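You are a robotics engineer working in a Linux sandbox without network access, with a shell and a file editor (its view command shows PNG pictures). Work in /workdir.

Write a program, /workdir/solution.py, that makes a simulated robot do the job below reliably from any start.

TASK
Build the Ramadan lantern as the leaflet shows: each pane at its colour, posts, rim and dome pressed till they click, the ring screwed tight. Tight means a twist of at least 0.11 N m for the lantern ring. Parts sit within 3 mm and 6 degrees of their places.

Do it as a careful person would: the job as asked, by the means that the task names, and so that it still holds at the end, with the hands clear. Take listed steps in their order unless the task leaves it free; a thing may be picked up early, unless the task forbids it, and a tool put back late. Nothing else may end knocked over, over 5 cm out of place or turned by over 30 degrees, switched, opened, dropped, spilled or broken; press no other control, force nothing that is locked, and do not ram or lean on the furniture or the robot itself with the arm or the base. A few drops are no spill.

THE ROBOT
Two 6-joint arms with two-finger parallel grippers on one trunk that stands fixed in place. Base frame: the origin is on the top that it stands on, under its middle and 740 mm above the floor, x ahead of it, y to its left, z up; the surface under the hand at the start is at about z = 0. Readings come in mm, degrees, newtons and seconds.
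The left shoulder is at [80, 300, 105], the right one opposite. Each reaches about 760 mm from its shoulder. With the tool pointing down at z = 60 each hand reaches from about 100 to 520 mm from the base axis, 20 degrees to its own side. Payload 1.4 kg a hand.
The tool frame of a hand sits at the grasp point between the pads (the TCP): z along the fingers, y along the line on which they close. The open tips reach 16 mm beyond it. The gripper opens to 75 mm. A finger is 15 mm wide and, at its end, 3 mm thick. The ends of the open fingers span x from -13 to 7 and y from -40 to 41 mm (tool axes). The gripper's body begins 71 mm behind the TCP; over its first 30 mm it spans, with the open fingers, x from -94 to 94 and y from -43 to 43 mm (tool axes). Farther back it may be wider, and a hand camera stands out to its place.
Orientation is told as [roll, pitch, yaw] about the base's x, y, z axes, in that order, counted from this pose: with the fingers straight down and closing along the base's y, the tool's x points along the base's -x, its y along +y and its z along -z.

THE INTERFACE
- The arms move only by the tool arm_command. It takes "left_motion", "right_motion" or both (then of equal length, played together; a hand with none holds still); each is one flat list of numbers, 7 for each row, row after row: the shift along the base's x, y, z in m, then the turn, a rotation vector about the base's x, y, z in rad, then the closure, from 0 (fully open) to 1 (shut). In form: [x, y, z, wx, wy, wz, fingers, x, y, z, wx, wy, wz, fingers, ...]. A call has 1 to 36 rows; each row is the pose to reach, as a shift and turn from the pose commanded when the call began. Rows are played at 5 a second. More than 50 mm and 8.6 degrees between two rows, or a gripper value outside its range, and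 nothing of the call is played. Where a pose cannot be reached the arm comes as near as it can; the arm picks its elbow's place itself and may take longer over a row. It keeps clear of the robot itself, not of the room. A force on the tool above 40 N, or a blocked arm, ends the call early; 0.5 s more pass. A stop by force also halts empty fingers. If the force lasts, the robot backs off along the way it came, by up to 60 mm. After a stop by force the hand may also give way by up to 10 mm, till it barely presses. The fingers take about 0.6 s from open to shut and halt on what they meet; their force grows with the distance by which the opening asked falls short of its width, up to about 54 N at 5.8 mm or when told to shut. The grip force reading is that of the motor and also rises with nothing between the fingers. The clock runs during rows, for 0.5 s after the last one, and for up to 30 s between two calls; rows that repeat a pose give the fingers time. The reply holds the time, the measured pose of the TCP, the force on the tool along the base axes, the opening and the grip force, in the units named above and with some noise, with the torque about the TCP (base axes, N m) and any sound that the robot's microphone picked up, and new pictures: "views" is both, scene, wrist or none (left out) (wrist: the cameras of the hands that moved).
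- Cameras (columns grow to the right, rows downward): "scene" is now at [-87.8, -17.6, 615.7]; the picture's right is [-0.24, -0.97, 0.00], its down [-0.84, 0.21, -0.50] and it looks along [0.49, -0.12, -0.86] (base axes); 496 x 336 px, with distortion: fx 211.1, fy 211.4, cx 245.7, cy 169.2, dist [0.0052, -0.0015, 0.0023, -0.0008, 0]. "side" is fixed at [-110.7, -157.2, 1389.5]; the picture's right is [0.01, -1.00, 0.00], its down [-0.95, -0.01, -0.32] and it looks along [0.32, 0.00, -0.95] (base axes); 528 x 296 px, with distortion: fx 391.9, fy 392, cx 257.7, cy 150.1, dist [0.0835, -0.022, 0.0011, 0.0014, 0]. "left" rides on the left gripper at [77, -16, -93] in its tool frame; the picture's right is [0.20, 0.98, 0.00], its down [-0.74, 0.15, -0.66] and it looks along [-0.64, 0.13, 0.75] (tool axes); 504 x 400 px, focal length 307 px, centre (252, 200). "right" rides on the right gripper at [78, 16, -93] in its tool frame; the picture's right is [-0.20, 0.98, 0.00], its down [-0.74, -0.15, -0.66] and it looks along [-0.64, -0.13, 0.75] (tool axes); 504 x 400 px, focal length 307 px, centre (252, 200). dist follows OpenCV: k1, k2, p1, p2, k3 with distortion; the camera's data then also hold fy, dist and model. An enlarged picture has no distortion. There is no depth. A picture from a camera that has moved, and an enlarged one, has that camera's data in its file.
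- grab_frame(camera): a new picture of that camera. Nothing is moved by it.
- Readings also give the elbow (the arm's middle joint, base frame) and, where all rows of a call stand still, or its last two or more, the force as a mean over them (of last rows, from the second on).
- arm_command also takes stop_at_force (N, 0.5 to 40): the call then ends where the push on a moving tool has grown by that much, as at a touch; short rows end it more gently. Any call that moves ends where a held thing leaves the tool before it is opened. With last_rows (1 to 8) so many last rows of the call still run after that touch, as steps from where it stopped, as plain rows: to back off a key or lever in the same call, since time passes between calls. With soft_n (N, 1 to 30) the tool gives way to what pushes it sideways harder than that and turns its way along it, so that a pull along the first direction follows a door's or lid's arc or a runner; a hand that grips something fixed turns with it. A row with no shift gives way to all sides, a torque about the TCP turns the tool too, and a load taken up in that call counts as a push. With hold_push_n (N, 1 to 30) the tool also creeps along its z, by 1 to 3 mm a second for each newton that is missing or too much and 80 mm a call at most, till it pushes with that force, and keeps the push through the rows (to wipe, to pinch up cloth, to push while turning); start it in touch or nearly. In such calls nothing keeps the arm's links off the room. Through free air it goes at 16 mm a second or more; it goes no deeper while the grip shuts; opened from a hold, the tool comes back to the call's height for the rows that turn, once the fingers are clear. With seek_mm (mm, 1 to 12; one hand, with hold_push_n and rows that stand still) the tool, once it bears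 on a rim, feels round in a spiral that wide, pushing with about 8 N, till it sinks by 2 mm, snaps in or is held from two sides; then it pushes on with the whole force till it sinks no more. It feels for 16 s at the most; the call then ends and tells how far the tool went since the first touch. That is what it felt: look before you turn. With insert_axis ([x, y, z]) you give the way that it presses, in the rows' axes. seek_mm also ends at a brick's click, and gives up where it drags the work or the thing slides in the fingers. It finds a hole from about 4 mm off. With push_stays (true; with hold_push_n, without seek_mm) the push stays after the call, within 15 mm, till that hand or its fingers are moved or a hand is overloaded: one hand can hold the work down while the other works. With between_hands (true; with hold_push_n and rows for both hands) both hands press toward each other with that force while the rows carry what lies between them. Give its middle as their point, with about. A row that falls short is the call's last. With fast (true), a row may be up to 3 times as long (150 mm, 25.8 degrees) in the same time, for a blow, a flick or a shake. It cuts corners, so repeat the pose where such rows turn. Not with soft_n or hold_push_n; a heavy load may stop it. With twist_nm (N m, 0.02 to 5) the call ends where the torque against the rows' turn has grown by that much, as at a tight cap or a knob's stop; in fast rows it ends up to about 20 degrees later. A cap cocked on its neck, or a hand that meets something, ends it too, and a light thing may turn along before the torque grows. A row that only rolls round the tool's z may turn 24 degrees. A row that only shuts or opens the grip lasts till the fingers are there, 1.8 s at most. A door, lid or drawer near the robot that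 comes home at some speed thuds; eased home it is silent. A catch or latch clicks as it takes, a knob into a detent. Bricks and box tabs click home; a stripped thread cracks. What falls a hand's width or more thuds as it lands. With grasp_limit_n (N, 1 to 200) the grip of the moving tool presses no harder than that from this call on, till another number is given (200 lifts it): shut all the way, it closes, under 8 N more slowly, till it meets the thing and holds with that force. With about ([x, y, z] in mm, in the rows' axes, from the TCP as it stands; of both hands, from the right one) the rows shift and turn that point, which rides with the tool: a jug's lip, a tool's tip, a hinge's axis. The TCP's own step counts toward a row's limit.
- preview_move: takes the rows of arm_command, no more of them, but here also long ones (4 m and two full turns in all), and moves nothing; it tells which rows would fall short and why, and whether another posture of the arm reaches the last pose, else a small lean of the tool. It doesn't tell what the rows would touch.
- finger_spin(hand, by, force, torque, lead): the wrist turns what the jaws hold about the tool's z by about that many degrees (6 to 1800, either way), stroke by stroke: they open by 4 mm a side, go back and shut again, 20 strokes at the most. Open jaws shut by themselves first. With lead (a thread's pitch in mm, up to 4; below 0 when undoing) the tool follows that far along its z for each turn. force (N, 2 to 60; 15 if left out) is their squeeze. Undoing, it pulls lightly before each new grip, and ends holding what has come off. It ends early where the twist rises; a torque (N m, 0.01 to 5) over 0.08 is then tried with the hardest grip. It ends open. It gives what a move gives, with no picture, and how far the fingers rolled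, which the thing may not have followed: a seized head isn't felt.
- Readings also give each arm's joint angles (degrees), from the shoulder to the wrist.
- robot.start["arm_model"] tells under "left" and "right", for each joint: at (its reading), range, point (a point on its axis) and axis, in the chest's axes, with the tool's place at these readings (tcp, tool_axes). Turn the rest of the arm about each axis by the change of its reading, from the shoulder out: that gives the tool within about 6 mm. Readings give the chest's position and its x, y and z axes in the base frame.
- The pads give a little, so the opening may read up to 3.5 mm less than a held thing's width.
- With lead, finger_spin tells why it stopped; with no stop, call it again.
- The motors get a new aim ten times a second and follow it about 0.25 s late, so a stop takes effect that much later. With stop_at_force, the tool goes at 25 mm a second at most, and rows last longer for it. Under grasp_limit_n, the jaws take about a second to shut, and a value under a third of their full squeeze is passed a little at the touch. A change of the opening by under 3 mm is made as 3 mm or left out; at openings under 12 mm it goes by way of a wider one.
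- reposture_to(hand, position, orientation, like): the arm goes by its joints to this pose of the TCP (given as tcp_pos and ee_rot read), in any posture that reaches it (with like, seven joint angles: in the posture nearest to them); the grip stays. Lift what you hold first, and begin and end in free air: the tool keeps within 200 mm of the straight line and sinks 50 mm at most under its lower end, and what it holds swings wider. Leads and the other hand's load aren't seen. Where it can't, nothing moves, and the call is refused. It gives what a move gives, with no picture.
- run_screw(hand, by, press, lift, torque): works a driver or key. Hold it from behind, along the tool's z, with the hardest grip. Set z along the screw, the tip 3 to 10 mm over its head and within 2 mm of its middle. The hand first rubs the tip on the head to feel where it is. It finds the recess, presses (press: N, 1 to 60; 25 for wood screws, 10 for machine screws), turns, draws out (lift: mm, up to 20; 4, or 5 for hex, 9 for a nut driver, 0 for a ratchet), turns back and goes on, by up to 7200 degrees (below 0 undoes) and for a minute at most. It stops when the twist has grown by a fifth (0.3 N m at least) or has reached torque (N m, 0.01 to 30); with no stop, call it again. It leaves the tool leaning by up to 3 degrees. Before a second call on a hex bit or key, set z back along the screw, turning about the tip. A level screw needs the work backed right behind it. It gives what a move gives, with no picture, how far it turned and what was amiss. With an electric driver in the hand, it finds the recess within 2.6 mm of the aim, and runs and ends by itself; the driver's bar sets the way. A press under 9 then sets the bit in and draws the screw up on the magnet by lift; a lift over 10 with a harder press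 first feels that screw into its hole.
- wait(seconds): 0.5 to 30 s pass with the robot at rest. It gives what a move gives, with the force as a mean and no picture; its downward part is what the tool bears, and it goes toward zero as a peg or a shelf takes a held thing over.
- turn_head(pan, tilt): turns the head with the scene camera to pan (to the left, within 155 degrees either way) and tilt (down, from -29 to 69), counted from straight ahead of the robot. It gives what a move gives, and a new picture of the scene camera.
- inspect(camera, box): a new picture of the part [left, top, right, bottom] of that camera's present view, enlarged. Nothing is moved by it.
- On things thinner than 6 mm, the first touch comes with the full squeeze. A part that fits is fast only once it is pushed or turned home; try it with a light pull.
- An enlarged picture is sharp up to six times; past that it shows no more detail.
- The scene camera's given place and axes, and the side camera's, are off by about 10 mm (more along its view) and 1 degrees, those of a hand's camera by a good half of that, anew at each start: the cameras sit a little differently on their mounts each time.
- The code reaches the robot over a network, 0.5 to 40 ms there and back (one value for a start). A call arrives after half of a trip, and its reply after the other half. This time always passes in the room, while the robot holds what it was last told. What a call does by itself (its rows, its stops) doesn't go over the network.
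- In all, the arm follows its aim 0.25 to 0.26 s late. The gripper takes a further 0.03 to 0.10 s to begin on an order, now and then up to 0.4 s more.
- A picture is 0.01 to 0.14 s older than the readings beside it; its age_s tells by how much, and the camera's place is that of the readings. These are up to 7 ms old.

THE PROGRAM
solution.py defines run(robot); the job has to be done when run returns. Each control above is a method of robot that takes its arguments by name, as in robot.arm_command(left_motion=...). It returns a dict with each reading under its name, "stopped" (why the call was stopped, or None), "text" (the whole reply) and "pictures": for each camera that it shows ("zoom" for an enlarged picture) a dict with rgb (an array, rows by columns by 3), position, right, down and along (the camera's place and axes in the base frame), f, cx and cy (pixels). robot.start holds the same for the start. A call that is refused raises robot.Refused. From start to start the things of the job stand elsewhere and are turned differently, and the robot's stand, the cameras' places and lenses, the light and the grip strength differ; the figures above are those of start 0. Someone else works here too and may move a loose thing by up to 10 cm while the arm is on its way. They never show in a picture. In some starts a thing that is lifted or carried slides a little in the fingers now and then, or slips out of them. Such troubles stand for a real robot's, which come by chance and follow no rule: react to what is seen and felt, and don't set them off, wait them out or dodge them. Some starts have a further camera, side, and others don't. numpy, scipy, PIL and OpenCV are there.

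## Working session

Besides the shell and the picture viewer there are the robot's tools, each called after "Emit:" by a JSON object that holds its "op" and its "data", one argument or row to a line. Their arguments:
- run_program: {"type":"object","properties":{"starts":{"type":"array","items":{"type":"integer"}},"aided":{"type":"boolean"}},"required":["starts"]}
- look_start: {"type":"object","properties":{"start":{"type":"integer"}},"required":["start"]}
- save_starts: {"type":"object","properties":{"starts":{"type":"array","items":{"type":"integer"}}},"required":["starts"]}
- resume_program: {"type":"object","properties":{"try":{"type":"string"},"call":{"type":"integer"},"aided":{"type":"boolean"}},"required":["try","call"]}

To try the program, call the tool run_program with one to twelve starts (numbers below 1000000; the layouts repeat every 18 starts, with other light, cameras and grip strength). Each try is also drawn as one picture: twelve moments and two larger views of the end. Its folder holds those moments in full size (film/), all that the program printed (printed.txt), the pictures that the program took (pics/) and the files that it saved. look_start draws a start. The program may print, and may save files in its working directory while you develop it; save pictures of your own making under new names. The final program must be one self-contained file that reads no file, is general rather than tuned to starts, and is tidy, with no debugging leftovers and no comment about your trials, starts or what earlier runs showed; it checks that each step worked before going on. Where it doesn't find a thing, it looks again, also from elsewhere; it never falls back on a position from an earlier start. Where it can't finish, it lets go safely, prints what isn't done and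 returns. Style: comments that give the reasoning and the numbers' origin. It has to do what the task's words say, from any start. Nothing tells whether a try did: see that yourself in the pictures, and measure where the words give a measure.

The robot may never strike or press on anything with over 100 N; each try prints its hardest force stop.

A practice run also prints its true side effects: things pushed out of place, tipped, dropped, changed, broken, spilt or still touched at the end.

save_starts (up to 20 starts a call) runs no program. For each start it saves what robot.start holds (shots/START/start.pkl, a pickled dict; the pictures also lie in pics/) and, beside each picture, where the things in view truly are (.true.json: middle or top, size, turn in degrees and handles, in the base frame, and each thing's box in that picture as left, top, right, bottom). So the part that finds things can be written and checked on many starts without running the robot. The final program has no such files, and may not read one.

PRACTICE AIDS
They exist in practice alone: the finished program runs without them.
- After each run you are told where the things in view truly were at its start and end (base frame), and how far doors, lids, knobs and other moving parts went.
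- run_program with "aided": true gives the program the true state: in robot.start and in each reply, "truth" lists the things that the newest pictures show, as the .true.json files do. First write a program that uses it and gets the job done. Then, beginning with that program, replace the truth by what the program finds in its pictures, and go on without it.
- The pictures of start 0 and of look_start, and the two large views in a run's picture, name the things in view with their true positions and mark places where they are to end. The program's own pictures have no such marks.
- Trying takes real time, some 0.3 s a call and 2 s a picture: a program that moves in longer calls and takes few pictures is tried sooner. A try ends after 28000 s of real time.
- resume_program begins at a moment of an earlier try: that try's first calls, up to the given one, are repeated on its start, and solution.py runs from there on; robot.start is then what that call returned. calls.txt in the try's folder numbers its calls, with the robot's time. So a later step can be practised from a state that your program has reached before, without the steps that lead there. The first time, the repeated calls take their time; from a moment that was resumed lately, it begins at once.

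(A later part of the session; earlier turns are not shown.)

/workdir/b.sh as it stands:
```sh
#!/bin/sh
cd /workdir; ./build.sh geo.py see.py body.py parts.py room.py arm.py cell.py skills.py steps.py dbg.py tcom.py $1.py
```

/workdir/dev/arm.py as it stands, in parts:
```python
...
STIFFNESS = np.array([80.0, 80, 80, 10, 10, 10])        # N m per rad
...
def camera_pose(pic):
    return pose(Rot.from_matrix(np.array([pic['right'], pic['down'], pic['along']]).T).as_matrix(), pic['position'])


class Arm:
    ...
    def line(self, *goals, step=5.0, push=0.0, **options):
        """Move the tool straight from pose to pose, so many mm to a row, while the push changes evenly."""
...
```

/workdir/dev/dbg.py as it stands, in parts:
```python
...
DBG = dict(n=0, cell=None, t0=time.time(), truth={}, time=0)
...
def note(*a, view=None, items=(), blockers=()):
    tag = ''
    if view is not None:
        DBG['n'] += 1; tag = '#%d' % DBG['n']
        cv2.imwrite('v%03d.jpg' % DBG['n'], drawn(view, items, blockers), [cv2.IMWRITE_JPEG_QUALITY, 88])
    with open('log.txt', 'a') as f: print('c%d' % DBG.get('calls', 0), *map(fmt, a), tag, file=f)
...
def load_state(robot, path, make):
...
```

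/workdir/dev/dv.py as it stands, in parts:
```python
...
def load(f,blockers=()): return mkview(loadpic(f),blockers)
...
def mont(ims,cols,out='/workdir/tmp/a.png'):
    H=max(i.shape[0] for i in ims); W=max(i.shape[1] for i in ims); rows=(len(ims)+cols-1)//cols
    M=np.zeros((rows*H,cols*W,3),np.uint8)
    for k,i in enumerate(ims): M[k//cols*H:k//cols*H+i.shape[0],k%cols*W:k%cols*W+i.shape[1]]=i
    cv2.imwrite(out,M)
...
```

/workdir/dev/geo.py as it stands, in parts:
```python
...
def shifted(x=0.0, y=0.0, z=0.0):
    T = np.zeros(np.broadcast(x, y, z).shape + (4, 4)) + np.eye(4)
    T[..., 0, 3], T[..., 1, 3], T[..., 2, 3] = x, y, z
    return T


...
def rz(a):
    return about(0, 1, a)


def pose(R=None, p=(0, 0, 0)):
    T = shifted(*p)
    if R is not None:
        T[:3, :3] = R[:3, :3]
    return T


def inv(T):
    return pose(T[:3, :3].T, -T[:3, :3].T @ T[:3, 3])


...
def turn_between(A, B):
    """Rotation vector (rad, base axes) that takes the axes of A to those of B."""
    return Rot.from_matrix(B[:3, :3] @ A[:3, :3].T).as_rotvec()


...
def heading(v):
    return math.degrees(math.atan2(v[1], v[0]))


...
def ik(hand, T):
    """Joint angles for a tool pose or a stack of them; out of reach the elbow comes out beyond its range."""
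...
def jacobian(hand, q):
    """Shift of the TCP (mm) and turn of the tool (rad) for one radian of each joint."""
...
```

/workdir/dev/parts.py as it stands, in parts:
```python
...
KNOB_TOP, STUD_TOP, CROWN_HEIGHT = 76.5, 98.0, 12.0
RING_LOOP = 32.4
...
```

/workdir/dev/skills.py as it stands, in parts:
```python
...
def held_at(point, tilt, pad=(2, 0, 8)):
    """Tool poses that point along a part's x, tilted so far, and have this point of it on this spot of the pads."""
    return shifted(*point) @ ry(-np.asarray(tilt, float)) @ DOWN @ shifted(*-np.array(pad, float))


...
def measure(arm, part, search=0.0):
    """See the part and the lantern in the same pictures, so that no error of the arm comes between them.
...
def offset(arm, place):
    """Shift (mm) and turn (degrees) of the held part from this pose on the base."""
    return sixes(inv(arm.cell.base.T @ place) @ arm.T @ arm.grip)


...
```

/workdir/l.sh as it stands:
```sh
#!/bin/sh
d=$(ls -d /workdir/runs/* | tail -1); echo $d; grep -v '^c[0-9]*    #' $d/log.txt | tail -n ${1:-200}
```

```bash
cd /workdir && cat > tmp/tq.py <<'E'
exec(open('/workdir/dev/dv.py').read())
st=pickle.load(open('/workdir/runs/036_start12/state_grip11.pkl','rb'))
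a=st['arms']['right']
for k in ('q','sag','free_sag','side','lag','errors'): print(k,a[k])
q=a['q']
print('lead',ik('right',a['aim'])-q)
base=st['things'][1]['T']; seat=shifted(z=214.9)
G=held_at((0,0,RING_LOOP),60,(0,0,10))
for b in (170,153,130,110,90,80):
    T=base@seat@rz(b)@G; q=ik('right',T); J=jacobian('right',q)
    tau=np.r_[0,0,0,0,0,-0.4]@J
    print(b,q,'tau',tau,'lead',np.degrees(tau/STIFFNESS))
    # reading for 1 deg lead per joint
    Jm=J*np.r_[[1e-3]*3,1,1,1][:,None]
    print('  Mz per deg', np.linalg.inv(Jm.T)[5]*STIFFNESS*np.pi/180)
    C=Jm@np.diag(1/STIFFNESS)@Jm.T; K=np.linalg.inv(C); print('  free compliance deg/Nm',np.degrees(C[5,5]),' held stiffness Nm/deg',np.radians(K[5,5]))
E
python3 tmp/tq.py
```

```text
q [38.61 -8.45 96.97 57.26 52.17 53.96]
sag [ 0.14 -0.   -0.16  0.26  0.15  0.4 ]
free_sag [ 0.07 -0.39 -0.24 -0.4   0.2  -0.26]
side [-1.  1. -1.  1.  1.  1.]
lag [-1.  1. -1.  1.  1.  1.]
errors [-1.55 -0.09 -0.67  0.63  2.31 -3.05  0.14  0.09 -0.04  0.    0.07  0.07  0.    0.08  0.05  0.25  0.94  0.01  1.77 -6.91 -4.76  0.05  0.1   1.14]
lead [-0.07  0.29 -0.42  0.37  0.37  0.04]
170 [36.98 -9.51 97.96 56.23 53.88 49.37] tau [-0.4   0.    0.    0.   -0.23 -0.19] lead [-0.29  0.    0.    0.   -1.33 -1.1 ]
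  Mz per deg [-0.26  1.08 -1.21  0.25  0.12  0.29]
  free compliance deg/Nm 3.9572048361619494  held stiffness Nm/deg 2.8350460565516507
153 [ 41.94 -20.42 109.39  38.89  38.65  26.09] tau [-0.4   0.    0.    0.   -0.32 -0.19] lead [-0.29  0.    0.    0.   -1.81 -1.1 ]
  Mz per deg [-0.53  0.67 -0.64  0.12  0.19  0.19]
  free compliance deg/Nm 5.6036972647832375  held stiffness Nm/deg 1.3078716032824098
130 [ 54.07 -27.47 115.54  31.03   9.24   4.68] tau [-0.4   0.    0.    0.   -0.35 -0.19] lead [-0.29  0.    0.    0.   -2.   -1.1 ]
  Mz per deg [-0.83  0.16 -0.12  0.02  0.24  0.14]
  free compliance deg/Nm 6.4108460085041195  held stiffness Nm/deg 0.9737717344492797
110 [ 66.53 -26.12 114.32  32.51 -18.86 -11.79] tau [-0.4   0.    0.    0.   -0.34 -0.19] lead [-0.29  0.    0.    0.   -1.97 -1.11]
  Mz per deg [-0.77 -0.31  0.26 -0.04  0.23  0.15]
  free compliance deg/Nm 6.289609701368755  held stiffness Nm/deg 0.9840323538723122
90 [ 75.84 -17.94 106.63  42.83 -42.54 -32.2 ] tau [-0.4  0.   0.   0.  -0.3 -0.2] lead [-0.29  0.    0.    0.   -1.72 -1.12]
  Mz per deg [-0.46 -0.75  0.76 -0.14  0.17  0.21]
  free compliance deg/Nm 5.294907323702236  held stiffness Nm/deg 1.5106236622174063
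80 [ 78.65 -11.36  99.62  53.44 -51.22 -46.06] tau [-0.4   0.    0.    0.   -0.25 -0.2 ] lead [-0.29  0.    0.    0.   -1.42 -1.13]
  Mz per deg [-0.3  -0.99  1.09 -0.22  0.13  0.27]
  free compliance deg/Nm 4.301197252085882  held stiffness Nm/deg 2.4085274825229535
```

```bash
cd /workdir && ls runs; grep -l "'wait'\|hold" runs/*/log.txt 2>/dev/null; for d in runs/02[01]_start12; do head -40 $d/log.txt | cut -c1-200; done; cat dev/t5.py dev/t6.py | head -60
```

```text
002_start0
003_start0
004_start0
005_start0
006_start12
007_start9
008_start0
009_start0
010_start6
011_start10
012_start0
012_start11
012_start5
013_start1
014_start10
014_start12
014_start13
014_start15
014_start17
014_start3
014_start4
014_start7
015_start12
016_start12
017_start12
018_start12
019_start12
020_start12
021_start12
022_start12
023_start12
024_start12
025_start12
026_start12
027_start12
028_start12
029_start12
030_start12
031_start12
032_start12
033_start12
034_start12
035_start12
036_start12
c61 above tip [224.86 -78.84 23.98] lead [-0.22 0.69 0.51 -0.98 0.51 0.64] F [-0.22 0.45 0.75] [-0.03 0. -0.02] 
c62 6 tip [224.64 -74.86 4.85] lead [ 0.26 0.44 0.49 -0.88 0.47 0.31] F [-0.25 -0.53 0.73] [-0.03 -0.01 0.01] 
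c63 -3 tip [225.44 -75.16 3.58] lead [-0.02 0.99 1.55 -2.55 0.31 -0.63] F [-0.78 0.14 9.59] [-0.08 0.06 0. ] 
c64 f 5 want [ 0. 0.93 0.85 0.25 -0.01 0. ] tip [225.8 -74.67 4.01] lead [-0.12 1.4 1.42 -0.68 0.36 -0.39] F [-0.34 0.25 8.05] [-0.04 0.04 0.04] 
c65 f 10 want [ 0. 1.86 1.71 0.51 -0.02 0. ] tip [225.95 -74.3 4.29] lead [ 0. 2.32 2.34 -0.32 0.13 -0.4 ] F [-0.27 1.06 13.86] [-0.12 0.04 0.05] 
c66 f 15 want [ 0. 2.78 2.56 0.76 -0.03 0. ] tip [225.96 -73.79 4.42] lead [ 0.29 3.22 3.26 -0.01 -0.57 -0.39] F [ 0.59 0.58 19.81] [-0.08 0.12 -0.02] 
c67 f 20 want [ 0. 3.71 3.42 1.02 -0.05 0. ] tip [225.82 -73.68 4.37] lead [ 0.28 4. 4.21 0.28 -0.58 -0.36] F [ 0.32 -0.38 22.83] [-0.05 0.11 0.03] 
c68 wait tip [225.82 -73.68 4.37] lead [ 0.28 4. 4.21 0.28 -0.58 -0.36] F [ 0.15 -0.45 23.19] [-0.01 0.08 0.01] 
c69 f 25 want [ 0. 4.64 4.27 1.27 -0.06 0. ] tip [224. -75.22 2.51] lead [ 0.17 4.24 4.68 0.36 -0.49 -0.22] F [ 0.53 0.52 25.14] [ 0.01 0.13 -0.04] 
c70 f 30 want [ 0. 5.57 5.12 1.53 -0.07 0. ] tip [223.93 -75.29 1.32] lead [-0.14 4.57 4.83 0.84 -0.5 0.01] F [ 0.11 0.79 26.17] [-0.02 0.12 0.01] 
c71 f 20 want [ 0. 3.71 3.42 1.02 -0.05 0. ] tip [225.54 -74.41 3.87] lead [-0.27 3.13 2.9 1.07 -0.5 0.18] F [-0.86 -0.08 15.98] [0. 0.04 0. ] 
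c72 wait tip [225.54 -74.41 3.87] lead [-0.27 3.13 2.9 1.07 -0.5 0.18] F [-1.4 -0.16 15.74] [ 0.07 -0.01 0.04] 
c73 f 10 want [ 0. 1.86 1.71 0.51 -0.02 0. ] tip [225.33 -75.23 3.43] lead [-0.12 1.31 1.7 0.66 -0.35 0.48] F [0.08 0.45 9.25] [-0.01 0.04 0.02] 
c74 f 0 want [0. 0. 0. 0. 0. 0.] tip [224.55 -75.85 2.82] lead [ 0.09 -0.47 -0.45 0.13 -0.35 0.4 ] F [-0.48 -0.75 -0.81] [ 0.02 -0.01 0. ] 
c75 up tip [225.87 -72.7 23.9 ] lead [ 0.19 -0.47 -1. 1.05 -0.35 -0.43] F [ 0.33 -0.22 -0.99] [ 0.03 -0.03 0.02] 
c76 above tip [224.83 -74.41 25.89] lead [ 0.31 -0.69 0.86 -1.25 -0.51 -0.58] F [1.42 0.87 0.35] [0. 0.02 0.04] 
c77 6 tip [224.81 -74.28 5.99] lead [ 0.38 0.26 0.86 -1.11 -0.76 -0.63] F [-0.15 0.19 1.1 ] [-0.01 0. 0. ] 
c78 -3 tip [224.57 -74.19 5.39] lead [ 0.05 1.63 2.1 -3.43 -0.52 -0.69] F [-3.78 -6.02 15.52] [-0.13 0.13 0.06] 
c79 f 5 want [ 0. 0.93 1.19 3.16 0.16 -0. ] tip [224.62 -73.14 6.28] lead [ 0.26 1.5 1.99 2.3 -0.55 -0.47] F [0.48 0.48 7.31] [-0.01 0.08 0.08] 
c80   TEXT None ["right hand out of reach, approached as far as the arm can: row 1 (row 1: the arm would meet the robot's body; short by 22.0 mm and 5.0 degrees)"] ['stopped', 'text', 'time', 'truth',
c80 f 10 want [ 0. 1.86 2.39 6.33 0.31 -0.01] tip [225.52 -71.93 7.38] lead [-0.3 2.49 2.67 6.74 -0.17 0.35] F [0.7 1. 8.9] [-0.01 0. 0.02] 
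c81   TEXT None ["right hand out of reach, approached as far as the arm can: row 1 (row 1: the arm would meet the robot's body; short by 25.0 mm and 5.0 degrees)"] ['stopped', 'text', 'time', 'truth',
c81 f 15 want [ 0. 2.79 3.58 9.49 0.47 -0.01] tip [226.49 -70.61 8.7 ] lead [-0.58 3.49 3.7 10.13 0.34 0.36] F [ 0. -0.3 9.7] [-0.01 0.09 0.03] 
c82   TEXT None ["right hand out of reach, approached as far as the arm can: row 1 (row 1: the arm would meet the robot's body; short by 30.0 mm and 6.0 degrees)"] ['stopped', 'text', 'time', 'truth',
c82 f 20 want [ 0. 3.71 4.78 12.66 0.62 -0.02] tip [227.47 -69.28 10.01] lead [-0.58 4.47 5.46 13.53 0.89 0.36] F [ 0.3 0.3 10.1] [0. 0.03 0.04] 
c83 wait tip [227.59 -69.29 10. ] lead [-0.63 4.44 5.47 13.54 1.03 0.4 ] F [ 0.15 -0.27 9.99] [-0.03 0.05 0.07] 
c84   TEXT None ["right hand out of reach, approached as far as the arm can: row 1 (row 1: the arm would meet the robot's body; short by 30.0 mm and 6.0 degrees)"] ['stopped', 'text', 'time', 'truth',
c84 f 25 want [ 0. 4.64 5.97 15.82 0.78 -0.02] tip [228.57 -67.96 11.32] lead [-0.63 5.42 7.11 16.94 1.2 0.4 ] F [ 0.4 -1.1 9.8] [-0.01 0.07 0.01] 
c85   TEXT None ["right hand out of reach, approached as far as the arm can: row 1 (row 1: the arm would meet the robot's body; short by 26.0 mm and 6.0 degrees)"] ['stopped', 'text', 'time', 'truth',
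c85 f 30 want [ 0. 5.57 7.17 18.99 0.93 -0.03] tip [229.54 -66.63 12.66] lead [-0.63 6.4 8.41 20.34 1.37 0.39] F [ 0.4 -0.3 9.7] [-0.03 0.01 0.04] 
c86   TEXT stopped in row 4 (right hand): the force on the tool passed its limit at 43 N (the readings are from after the stop); the commanded pose is now the measured one ['stops so far: 1, the harde
c62 see base [ 339.2 -110.17 -0.64 0.18 0.29 -87.47] [ 0.11 0.81 -0.64 0.18 0.29 -0.02] 0.82 345 #1
c64 see base [ 339.37 -109.19 -0.3  0.21 0.37 -87.38] [-0.97 0.22 0.33 0.03 0.08 0.1 ] 0.80 357 #2
c67 at grasp [-0.25 -0.26 -0.4 -0.11 0.01 0.01] 
c68 closed 51.30 51.20 
c69 lifted 51.30 
c69 drag [ 338.76 -110.8  0.2  0.26 -0.06 -87.49] 134.05 [-3.5 3.57 -0.01 0. 0. 0. ] 51.30 [-0.2, 0.8, 1.8] 
c70 drag [329.92 -98.01 3.31 1.82 -0.72 -85.22] 118.75 [-6.61 4.13 0.44 0.1 -0.35 0.29] 49.30 [6.7, -4.1, 0.8] 
c71 drag [309.24 -81.27 4.24 1.2 -0.71 -81.14] 92.29 [-6.14 4.23 1.66 -0.21 0.08 0.22] 49.30 [7.4, -3.2, 0.0] 
c72 drag [285.9 -59.54 4.51 0.6 -0.11 -77.23] 60.47 [-3.38 3.62 1.98 -0.14 0.46 0.12] 49.30 [4.9, -3.4, -2.0] 
c73 drag [270.12 -42.52 4.49 0.78 -0.6 -73.73] 37.26 [-4.7 1.7 1.33 0.48 -0.29 0.27] 49.30 [4.9, -4.5, -1.0] 
c74 drag [247.73 -30.41 5.54 -0.71 -1.5 -69.11] 15.65 [-4.81 0.31 1.23 0.43 -0.1 0.24] 49.30 [3.9, -3.3, -0.3] 
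c75 drag [240.53 -26.1 5.93 -2.49 -2.98 -67.88] 11.96 [-3.93 3.83 2.77 -0.59 0.14 0.19] 49.30 [3.9, -4.4, -0.7] 
c76 drag [240.91 -21.2 5.78 -3.65 -3.52 -67.31] 7.42 [-0.05 11.42 4.3 -1.67 0.93 -0.05] 49.30 [2.9, -7.7, -0.7] 
c77 drag [243.17 -1.85 6.1 -3.14 -0.92 -68.97] 13.28 [-3.53 1.8 -1.46 2.05 -1.25 0.34] 49.00 [-1.4, -8.8, 0.8] 
c78 drag [236.16 -13.56 6.95 -4.17 -0.62 -66.38] 8.96 [-1.8 -2.62 1.12 0.68 0.2 0.22] 49.00 [2.1, 4.9, 0.5] 
c79 drag [240.01 -9.51 6.12 -3.89 -0.45 -66.29] 7.42 [ 3.83 -1.49 3.11 -0.36 1.18 -0.12] 49.00 [-3.7, 2.0, -2.7] 
c80   TEXT stopped in row 5 (right hand): the held thing left the tool; the commanded pose is now the measured one ['stopped in row 5 (right hand): the held thing left the tool; the commanded pose is 

def run(robot):
    np.set_printoptions(precision=2,suppress=True,linewidth=190)
    b = Bot(robot); h='right'
    b.upd(robot.turn_head(pan=0,tilt=40))
    # tool x points along the line of sight's normal
    b.move(h,[300,-250,200],ry(-30)@DOWN)
    R=rz(80)@ry(-80)@DOWN
    b.move(h,[200,-100,300],rz(60)@ry(-60)@DOWN)
    for roll in (45,135-180):
        R=rz(75)@ry(-88)@rz(roll)@DOWN
        b.move(h,[170,70,370],R,grip=0.6)
        b.grab('scene'); p,R=b.pose(h); print(p,R)
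        b.zoom('scene',p-R[:,2]*120,190)
        b.zoom('scene',p-R[:,2]*25,60)
    b.grab('right')
    b.fingers(h,1); b.grab('right'); b.zoom('right',b.pose(h)[0],25); b.zoom('scene',p-R[:,2]*25,60)
    b.move(h,[200,-100,250],rz(60)@ry(-60)@DOWN)
    b.move(h,[200,-150,120],rz(45)@ry(-20)@DOWN)
    b.move(h,[245,-200,14],rz(40)@ry(-45)@DOWN)
    for k in range(12):
        r=b.move(h,b.pose(h)[0]+np.array([7.7,6.4,0])*0.8,rz(40)@ry(-45)@DOWN)
    b.move(h,b.pose(h)[0]+np.array([-30,-25,80]))
    b.grab('scene')

def run(robot):
    np.set_printoptions(precision=2,suppress=True,linewidth=190)
    b = Bot(robot); h='right'
    b.move(h,[270,-265,120],DOWN,grip=1)
    b.move(h,[268,-265,30],DOWN)
    for k in range(6):
        r=b.upd(robot.arm_command(right_motion=[0,0.012,0,0,0,0,1,0,0.024,0,0,0,0,1,0,0.036,-0.002,0.03,0,0,1],views='none'))
        print(r['right_tcp_pos'],r['right_ee_rot'],r['right_contact_force'],r['stopped'],[(t['centre'],t['yaw']) for t in r.get('truth',[]) if 'base' in t['name']])
    b.move(h,b.pose(h)[0]+np.array([0,-80,0]))
    b.move(h,b.pose(h)[0]+np.array([0,0,100]))
```

```bash
cd /workdir
cat > dev/t20.py <<'E'
def main(robot):
    cell=load_state(robot,'/workdir/runs/036_start12/state_grip11.pkl',make)
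    ring=cell.ring; arm=cell.right; base=cell.base
    seat=cell.crown.seat@shifted(z=CROWN_HEIGHT)
    def rep(*t): L=DBG['last']; note(*t,offset(arm,seat),'F',np.array(L['right_contact_force']),np.array(L['right_ft_torque']),arm.width,cell.heard)
    G=held_at((0,0,RING_LOOP),60,(0,0,10))
    measure(arm,ring)
    T0=arm.T; C=pose(p=ring.T[:3,3]); B0=base.T
    at=lambda b:C@rz(-b)@inv(C)@T0
    for n,b in enumerate(np.r_[4,8,np.arange(10,71,1.5)]):
        arm.line(at(b),step=2,touching=True,rest=1); rep('b',b,-np.degrees(turn_between(T0,arm.T)[2]))
        if n%6==5:
            g=arm.grip; measure(arm,ring); note('SPIN',heading(base.T[:,0])-heading(B0[:,0]),(inv(base.T@seat)@ring.T))
            if abs(heading(base.T[:,0])-heading(B0[:,0]))>10: break
        if 'crack' in cell.heard or abs(DBG['last']['right_ft_torque'][2])>1.2: break
    measure(arm,ring); note('SPIN',heading(base.T[:,0])-heading(B0[:,0]),(inv(base.T@seat)@ring.T))
E
./b.sh t20
```

```text
(no output)
```

Emit:
{"op": "resume_program", "data": {
  "try": "036_start12",
  "call": 898,
  "aided": true
}}

```text
start 12: the program ran to its end; ended at 1700 s after 51 calls; force stops 0; side effects: fl ring is still touched; picture: runs/037_start12/film.png
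truly, at the start (base frame, mm): lantern base middle [335.0, -110.0, 19.0], turned -87.0 degrees; lantern candle middle [337.0, 400.0, 29.0], turned -149.0 degrees; red pane middle [461.0, 346.0, 56.0], turned 10.0 degrees; green pane middle [475.0, 268.0, 56.0], turned 10.0 degrees; blue pane middle [488.0, 189.0, 56.0], turned 10.0 degrees; red pane middle [468.0, 307.0, 56.0], turned 10.0 degrees; green pane middle [481.0, 228.0, 56.0], turned 10.0 degrees; blue pane middle [495.0, 149.0, 56.0], turned 10.0 degrees; lantern crown middle [174.0, -211.0, 6.0], turned -109.0 degrees; lantern post middle [452.0, 92.0, 54.0], turned -92.0 degrees; lantern post middle [451.0, 52.0, 54.0], turned -92.0 degrees; lantern post middle [449.0, 12.0, 54.0], turned -92.0 degrees; lantern post middle [448.0, -28.0, 54.0], turned -92.0 degrees; lantern post middle [447.0, -68.0, 54.0], turned -92.0 degrees; lantern post middle [445.0, -108.0, 54.0], turned -92.0 degrees; lantern rim middle [295.0, 138.0, 8.0], turned 111.0 degrees
truly, at the end (base frame, mm): lantern base middle [233.0, -14.0, 19.0], turned -66.0 degrees; red pane middle [190.0, -33.0, 67.0], turned -66.0 degrees; green pane middle [228.0, -60.0, 67.0], turned -6.0 degrees; blue pane middle [194.0, 15.0, 67.0], turned -126.0 degrees; lantern crown middle [232.0, -13.0, 209.0], turned -87.0 degrees; lantern post middle [255.0, -65.0, 79.0], turned -144.0 degrees; lantern post middle [265.0, 31.0, 79.0], turned -82.0 degrees; lantern post middle [210.0, 37.0, 79.0], turned -97.0 degrees; lantern post middle [177.0, -8.0, 79.0], turned -7.0 degrees; lantern post middle [200.0, -59.0, 79.0], turned -96.0 degrees; lantern rim middle [233.0, -14.0, 128.0], turned 174.0 degrees; lantern dome middle [233.0, -14.0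, 175.0], turned 54.0 degrees; lantern ring middle [233.0, -13.0, 241.0], turned -136.0 degrees; post rack middle [449.0, -8.0, 14.0], turned -92.0 degrees; pane rack middle [477.0, 250.0, 11.0], turned -80.0 degrees; lantern leaflet middle [484.0, -355.0, 147.0], turned -90.0 degrees
follow:883 < line:926 < main:1595 Stopped('the right arm fell short: stopped in row 3 (right hand): the held thing left the tool; the commanded pose is now the measured one')
real 888 sim 1700 calls 949 arm 255 pics 12
```

```bash
cd /workdir; ./l.sh 120 | grep -v 'far scene\|lantern \[\|held \['
```

```text
/workdir/runs/037_start12
c901 b 4.00 3.54 [-0.35 0.98 -0.56 -0.94 -1. 77.37] F [2.7 1. 1.1] [-0.03 0.15 0.03] 36.50  
c902 b 8.00 7.49 [-0.17 0.82 -0.43 -1.02 -1.11 73.43] F [2.2 2.5 1.4] [0.03 0.09 0. ] 36.50  
c903 b 10.00 9.59 [-0.35 0.78 -0.59 -0.73 -0.98 71.32] F [2.8 0.6 1.1] [-0.02 0.16 0.03] 36.50  
c904 b 11.50 11.13 [-0.19 0.59 -0.53 -0.68 -1.01 69.78] F [2. 0.9 1.1] [-0.04 0.17 0.05] 36.50  
c905 b 13.00 12.89 [-0.04 0.45 -0.44 -0.91 -1.23 68.03] F [3.7 0.5 1.6] [0.01 0.17 0.04] 36.50  
c906 b 14.50 14.14 [-0.45 0.56 -0.29 -0.93 -1.32 66.78] F [ 3.8 -1.1 1.1] [0. 0.17 0.04] 36.50  
c908 SPIN -0.45 [-0.31 0.03 0.01 -1.57 -0.26 67.26] 
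c909 b 16.00 15.67 [-0.45 1.36 -0.13 -0.95 -1.03 65.67] F [3.6 0.2 2.4] [-0.02 0.18 0.05] 36.50  
c910 b 17.50 17.24 [-0.43 1.27 -0.05 -0.85 -0.96 64.1 ] F [2.8 0.2 1.2] [-0.05 0.17 0.08] 36.50  
c911 b 19.00 18.32 [-0.32 1.24 -0.09 -1.05 -1.14 63.02] F [2.9 0.4 0.3] [0.01 0.17 0.05] 36.50  
c912 b 20.50 20.07 [-0.4 1.16 -0.04 -0.91 -1.13 61.27] F [ 2.7 -0.9 1.8] [0.02 0.19 0.09] 36.50  
c913 b 22.00 21.16 [-0.23 1.06 -0.04 -0.98 -1.14 60.18] F [2.6 0.2 1.6] [-0.06 0.05 0.11] 36.50  
c914 b 23.50 22.62 [-0.31 0.97 -0.06 -0.84 -1.12 58.72] F [2.5 0.2 0.7] [0.03 0.17 0.11] 36.50  
c916 SPIN -0.83 [ 0.11 0.02 -0.02 -1.14 -0.11 59.15] 
c917 b 25.00 24.09 [ 0.45 1.21 -0.27 -0.92 -0.68 57.62] F [ 2.6 -1.4 2.9] [0.01 0.16 0.17] 36.50  
c918 b 26.50 25.57 [ 0.51 1.16 -0.11 -0.97 -0.76 56.14] F [ 1.9 -1.9 -0.3] [0.11 0.1 0.23] 36.50  
c919 b 28.00 27.14 [ 0.45 0.96 -0.04 -0.94 -0.78 54.57] F [ 2.3 -0.3 2. ] [0.03 0.18 0.21] 36.50  
c920 b 29.50 28.22 [ 0.55 1.11 -0.03 -0.86 -0.81 53.49] F [2.1 0.4 1.2] [-0.02 0.18 0.16] 36.50  
c921 b 31.00 30.08 [ 0.72 1. 0. -0.88 -0.95 51.63] F [ 1. -1.8 0.8] [0.07 0.19 0.22] 36.50  
c922 b 32.50 31.54 [ 0.78 1.05 0.08 -0.78 -1.05 50.18] F [ 2.1 -2. 1.5] [0.05 0.19 0.23] 36.50  
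c924 SPIN -1.07 [ 0.13 -0.4 0.38 -1.23 -0.29 50.49] 
c925 b 34.00 33.04 [ 0.5 0.68 0.87 -0.73 -0.99 48.92] F [ 3.3 -0.3 1.8] [0.02 0.15 0.2 ] 36.50  
c926 b 35.50 34.17 [ 0.86 0.72 0.97 -0.65 -1.22 47.79] F [ 1.7 -0.6 2. ] [-0.01 0.05 0.26] 36.50  
c927 b 37.00 35.70 [ 1.12 0.76 1.07 -0.76 -1.58 46.27] F [2.9 0. 1.7] [0.01 0.05 0.28] 36.50  
c928 b 38.50 36.77 [ 1.27 0.92 0.92 -0.66 -1.67 45.2 ] F [ 1.2 -0.7 1. ] [-0.05 -0.08 0.22] 36.50  
c929 b 40.00 38.06 [ 1.13 0.98 0.92 -0.62 -1.69 43.91] F [ 1.7 -0.1 1.4] [-0.06 -0.09 0.22] 36.50  
c930 b 41.50 40.02 [ 0.95 1.17 0.89 -0.37 -1.72 41.95] F [ 1.2 0. -0.7] [-0.07 -0.06 0.19] 36.20  
c932 SPIN -1.29 [ 0.19 0.17 0.81 -1.29 -1.25 42.36] 
c933 b 43.00 41.72 [ 0.25 1.44 2.45 -0.62 -1.63 40.54] F [ 0.6 -1.8 -2. ] [ 0.03 -0.1 0.14] 36.00  
c934 b 44.50 43.03 [-0.1 1.45 2.08 -0.72 -1.66 39.23] F [ 0.6 -1.3 1.5] [-0.06 -0.09 0.11] 36.00  
c935 b 46.00 44.55 [-0.01 1.63 1.34 -0.82 -1.61 37.71] F [ 0.1 -1.1 2.2] [-0.1 -0.06 0.1 ] 35.70  
c936 b 47.50 46.08 [ 0.03 1.64 1.87 -0.85 -1.52 36.18] F [ 1.1 -0.4 2. ] [-0.09 -0.08 0.03] 35.70  
c937 b 49.00 48.01 [-0.08 1.49 1.64 -0.9 -1.43 34.24] F [ 0.5 -0.4 1.7] [-0.04 -0.1 0.04] 35.40  
c938 b 50.50 49.34 [-0.04 1.36 1.61 -0.89 -1.36 32.92] F [-0.1 0.3 0. ] [-0.04 -0.1 0.01] 35.10  
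c940 SPIN -1.61 [-0.49 0.52 1.45 -1.35 -0.63 33.38] 
c941 b 52.00 51.60 [-0.06 1.55 1.9 -1.13 -0.73 31.03] F [-0.6 -1. -0.7] [ 0.03 -0.13 -0.04] 34.80  
c942 b 53.50 53.01 [-0.32 1.59 1.99 -1.19 -0.75 29.62] F [ 0.5 -1. -0.3] [ 0.01 0.01 -0.09] 34.50  
c943 b 55.00 54.47 [-0.02 1.4 1.93 -1.23 -0.54 28.15] F [-0.3 -0.9 -0.6] [-0.05 -0.13 -0.14] 34.20  
c944 b 56.50 56.14 [ 0.08 1.09 1.94 -1.37 -0.38 26.48] F [ 0.4 -0.4 -1.8] [ 0. -0.1 -0.18] 33.60  
c945 b 58.00 57.45 [ 0.32 0.92 1.97 -1.32 -0.35 25.17] F [-1.5 -1.1 -1. ] [ 0.01 -0.07 -0.19] 33.30  
c946 b 59.50 59.31 [ 0.16 0.37 2.08 -1.36 -0.16 23.3 ] F [-0.5 -1.4 -0.1] [ 0.01 -0.07 -0.21] 32.80  
c948 SPIN -0.59 [-0.52 0.1 1.36 -1.42 0.03 22.43] 
c949   TEXT stopped in row 3 (right hand): the held thing left the tool; the commanded pose is now the measured one ['stopped in row 3 (right hand): the held thing left the tool; the commanded pose is now the measured one'] ['stopped', 'text', 'time', 'stopped in row 3 (right hand)', 'truth', 'pictures'] 
```

```bash
cd /workdir
cat dev/t10.py; python3 - <<'E'
import pickle
L=pickle.load(open('/workdir/runs/014_start10/log.pkl','rb'))
print(type(L),len(L))
for e in (L if isinstance(L,list) else L.items()):
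    print(type(e), [k for k in e][:14] if isinstance(e,dict) else [type(x) for x in e])
E
```

```text
def main(robot):
    cell=Cell(robot); tr=robot.start['truth']; tr=tr['things'] if isinstance(tr,dict) else tr
    for t in tr: DBG['truth'][t['name']]=t
    posts=[t for t in tr if 'post' in t['name']]; panes=[t for t in tr if 'pane' in t['name']]
    wall=lambda x,y:Thing('wall',[Piece(None,block(x,y,(0,900)))],np.eye(4))
    cell.things+=[wall((548,900),(-900,900)),wall((-100,900),(420,900)),wall((-100,900),(-900,-620)),wall((425,900),(-900,-200))]
    cell.lens['scene']=cell.call('turn_head',pan=0,tilt=54)['pictures']['scene']
    for a in cell.arms.values(): a.travel(shifted(230,300*SIDE[a.hand],240)@ry(-25)@DOWN)
    bt=truthT(DBG['truth']['lantern base']); base=Thing('base',m_base({}),bt); cell.things.append(base)
    cell.marks.append(np.r_[bt[:2,3],heading(bt[:,0])])
    v=cell.look('scene',apply(bt,base.points),30); F=fit([v],base.model,bt,20,2,search=30,reach=6); F=fit([v],base.model,F.T,10,2); cell.sight(v,F,0); note('scene',F.T,F.share,view=v,items=[(base.model,F.T)])
    for a in (cell.right,cell.left):
        calibrate_arm(cell,a,base,8); a.travel(shifted(230,300*SIDE[a.hand],240)@ry(-25)@DOWN)
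    print(np.array(cell.calibrate())); print(cell.marks,show(bt),cell.head_error)
    for a in cell.arms.values(): print(a.errors)
    a=cell.right; a.travel(shifted(230,-380,200)@rz(-25)@ry(-10)@DOWN); cell.call('grab_frame',camera='right'); cell.look('right')
    print({k:(t['centre'],t['size'],t['yaw'],t['tilt']) for k,t in DBG['truth'].items() if k[8:12] in('dome','ring') or 'lantern' not in k and 'pane' not in k})
    cell.floor=20
    boxes=list(DBG['truth'].values())+posts+panes
    for t in boxes:
        s=np.array(t['size'])/2; cell.things.append(Thing('x',[Piece(None,block((-s[0],s[0]),(-s[1],s[1]),(0,t['foot_top_z'][1])))],shifted(*t['centre'][:2])@rz(t['yaw']),8))
    data={}
    def around(a,name,centre,size,n,dist=(140,230)):
        centre=np.array(centre,float); C=viewpoints(a,centre,dist,1500,turns=100,tilts=(-10,70)); vis=[]
        if not len(C): print('none',name); return
        for k in range(n):
            eye=np.array([unit(a.camera(q)[:3,3]-centre) for q in C])
            i=np.argmax(cdist(eye,vis).min(1)) if vis else np.argmin(eye[:,2]); vis.append(eye[i])
            try: a.travel(C[i])
            except Trouble as e: print(e); continue
            v=cell.look(a.hand,centre+block(*[(-size,size)]*3),2); data.setdefault(name,[]).append(keepview(v)); note(name,a.joints,view=v)
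    T=DBG['truth']
    for n,s in (('dome',45),('ring',22),('crown',18)):
        if 'lantern '+n in T: around(cell.right,n,T['lantern '+n]['centre'],s,6)
    cell.right.travel(shifted(230,-300,240)@ry(-25)@DOWN)
    around(cell.left,'rim',T['lantern rim']['centre'],50,6); around(cell.left,'candle',T['lantern candle']['centre'],28,4)
    around(cell.left,'panes',np.mean([t['centre'] for t in panes],0)-[0,0,20],110,5,(230,330))
    around(cell.left,'posts',np.mean([t['centre'] for t in posts],0)-[0,0,20],110,5,(230,330))
    around(cell.left,'post',np.array(max(t['centre'] for t in posts))+[0,0,25],25,4,(130,200))
    pickle.dump((data,T,posts,panes),open('data.pkl','wb'))
<class 'list'> 26
<class 'dict'> ['cam', 'pic', 'tag', 'q', 'width']
<class 'dict'> ['cam', 'pic', 'tag', 'q', 'width']
<class 'dict'> ['cam', 'pic', 'tag', 'q', 'width']
<class 'dict'> ['cam', 'pic', 'tag', 'q', 'width']
<class 'dict'> ['cam', 'pic', 'tag', 'q', 'width']
<class 'dict'> ['cam', 'pic', 'tag', 'q', 'width']
<class 'dict'> ['cam', 'pic', 'tag', 'q', 'width']
<class 'dict'> ['cam', 'pic', 'tag', 'q', 'width']
<class 'dict'> ['cam', 'pic', 'tag', 'q', 'width']
<class 'dict'> ['cam', 'pic', 'tag', 'q', 'width']
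<class 'dict'> ['cam', 'pic', 'tag', 'q', 'width']
<class 'dict'> ['cam', 'pic', 'tag', 'q', 'width']
<class 'dict'> ['cam', 'pic', 'tag', 'q', 'width']
<class 'dict'> ['cam', 'pic', 'tag', 'q', 'width']
<class 'dict'> ['cam', 'pic', 'tag', 'q', 'width']
<class 'dict'> ['cam', 'pic', 'tag', 'q', 'width']
<class 'dict'> ['cam', 'pic', 'tag', 'q', 'width']
<class 'dict'> ['cam', 'pic', 'tag', 'q', 'width']
<class 'dict'> ['cam', 'pic', 'tag', 'q', 'width']
<class 'dict'> ['cam', 'pic', 'tag', 'q', 'width']
<class 'dict'> ['cam', 'pic', 'tag', 'q', 'width']
<class 'dict'> ['cam', 'pic', 'tag', 'q', 'width']
<class 'dict'> ['cam', 'pic', 'tag', 'q', 'width']
<class 'dict'> ['cam', 'pic', 'tag', 'q', 'width']
<class 'dict'> ['cam', 'pic', 'tag', 'q', 'width']
<class 'dict'> ['cam', 'pic', 'tag', 'q', 'width']
```

```bash
cd /workdir && cat dev/t9.py; cat > tmp/sv.py <<'E'
exec(open('/workdir/dev/dv.py').read())
L=pickle.load(open('/workdir/runs/014_start%s/log.pkl'%sys.argv[1],'rb'))
ims=[]
for i,e in enumerate(L):
    p=e['pic']; print(i,e['cam'],e['tag'],p['f'],p['rgb'].shape,np.round(p['position']))
    im=p['rgb'][:,:,::-1].copy(); cv2.putText(im,str(i),(5,25),0,1,(0,0,255),2); ims.append(cv2.resize(im,None,fx=.6,fy=.6,interpolation=cv2.INTER_AREA))
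mont(ims,6)
E
python3 tmp/sv.py 10; ls runs/014_start10
```

```text
def run(robot):
    log=[]; A={h:XArm(robot,h,[]) for h in SIDE}
    def keep(cam,p,tag): log.append(dict(cam=cam,pic=p,tag=tag,q={h:A[h].q for h in A},width={h:75*(1-A[h].g) for h in A}))
    for h in SIDE: keep(h,robot.start['pictures'][h],'start')
    r=robot.turn_head(pan=0,tilt=52); keep('scene',r['pictures']['scene'],'full')
    def tiles():
        for v in (70,150):
            for u in (35,165,295):
                keep('scene',robot.inspect(camera='scene',box=[u,v,u+165,v+110])['pictures']['zoom'],'tile')
    tiles()
    for h in SIDE:
        a=A[h]; s=SIDE[h]
        P=[(290,290,0),(290,290,40),(200,300,65),(300,200,-25),(250,120,-55),(170,130,-85)]
        if h=='right': P=[(280,290,0),(270,440,15),(190,480,50),(280,200,-25),(230,110,-55),(170,130,-85)]
        for i,(x,y,hd) in enumerate(P):
            q=ik(h,shifted(x,s*y,190)@rz(s*hd)@ry(-8)@DOWN)
            r=a.go(q,views='wrist')
            if h in r['pictures']: keep(h,r['pictures'][h],'sweep')
            if i==0:
                keep(h,robot.inspect(camera=h,box=[126,60,378,260])['pictures']['zoom'],'fing')
                a.g=0.75; a.play([q]*4)
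                keep(h,robot.inspect(camera=h,box=[176,90,328,211])['pictures']['zoom'],'fing'); log[-1]['width'][h]=a.last[h+'_width']
                a.g=0
        a.go(ik(h,shifted(220,s*300,230)@ry(-25)@DOWN))
    keep('scene',robot.inspect(camera='scene',box=[124,60,372,228])['pictures']['zoom'],'mid')
    pickle.dump(log,open('log.pkl','wb'))
    robot.turn_head(pan=150,tilt=-20)
0 left start 306.7 (400, 504, 3) [322. 280. 210.]
1 right start 306.7 (400, 504, 3) [ 231. -281.  220.]
2 scene full 253.8 (336, 496, 3) [-76.   0. 626.]
3 scene tile 762.9 (331, 496, 3) [-76.   0. 626.]
4 scene tile 762.4 (331, 496, 3) [-76.   0. 626.]
5 scene tile 760.7 (331, 496, 3) [-76.   0. 626.]
6 scene tile 764.1 (331, 496, 3) [-76.   0. 626.]
7 scene tile 763.2 (331, 496, 3) [-76.   0. 626.]
8 scene tile 762.9 (331, 496, 3) [-76.   0. 626.]
9 left sweep 306.7 (400, 504, 3) [203. 274. 273.]
10 left fing 613.3 (400, 504, 3) [203. 274. 273.]
11 left fing 1013.8 (400, 504, 3) [202. 274. 272.]
12 left sweep 306.7 (400, 504, 3) [233. 219. 271.]
13 left sweep 306.7 (400, 504, 3) [211. 217. 275.]
14 left sweep 306.7 (400, 504, 3) [274. 245. 274.]
15 left sweep 306.7 (400, 504, 3) [264. 196. 272.]
16 left sweep 306.7 (400, 504, 3) [229. 218. 274.]
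17 right sweep 306.7 (400, 504, 3) [ 194. -274.  270.]
18 right fing 613.3 (400, 504, 3) [ 194. -274.  270.]
19 right fing 1013.8 (400, 504, 3) [ 194. -274.  270.]
20 right sweep 306.7 (400, 504, 3) [ 185. -398.  272.]
21 right sweep 306.7 (400, 504, 3) [ 148. -402.  272.]
22 right sweep 306.7 (400, 504, 3) [ 191. -226.  272.]
23 right sweep 306.7 (400, 504, 3) [ 165. -177.  272.]
24 right sweep 306.7 (400, 504, 3) [ 149. -216.  271.]
25 scene mid 499.3 (331, 496, 3) [-76.   0. 626.]
calls.txt
film
film.png
log.pkl
pics
printed.txt
solution.py
```

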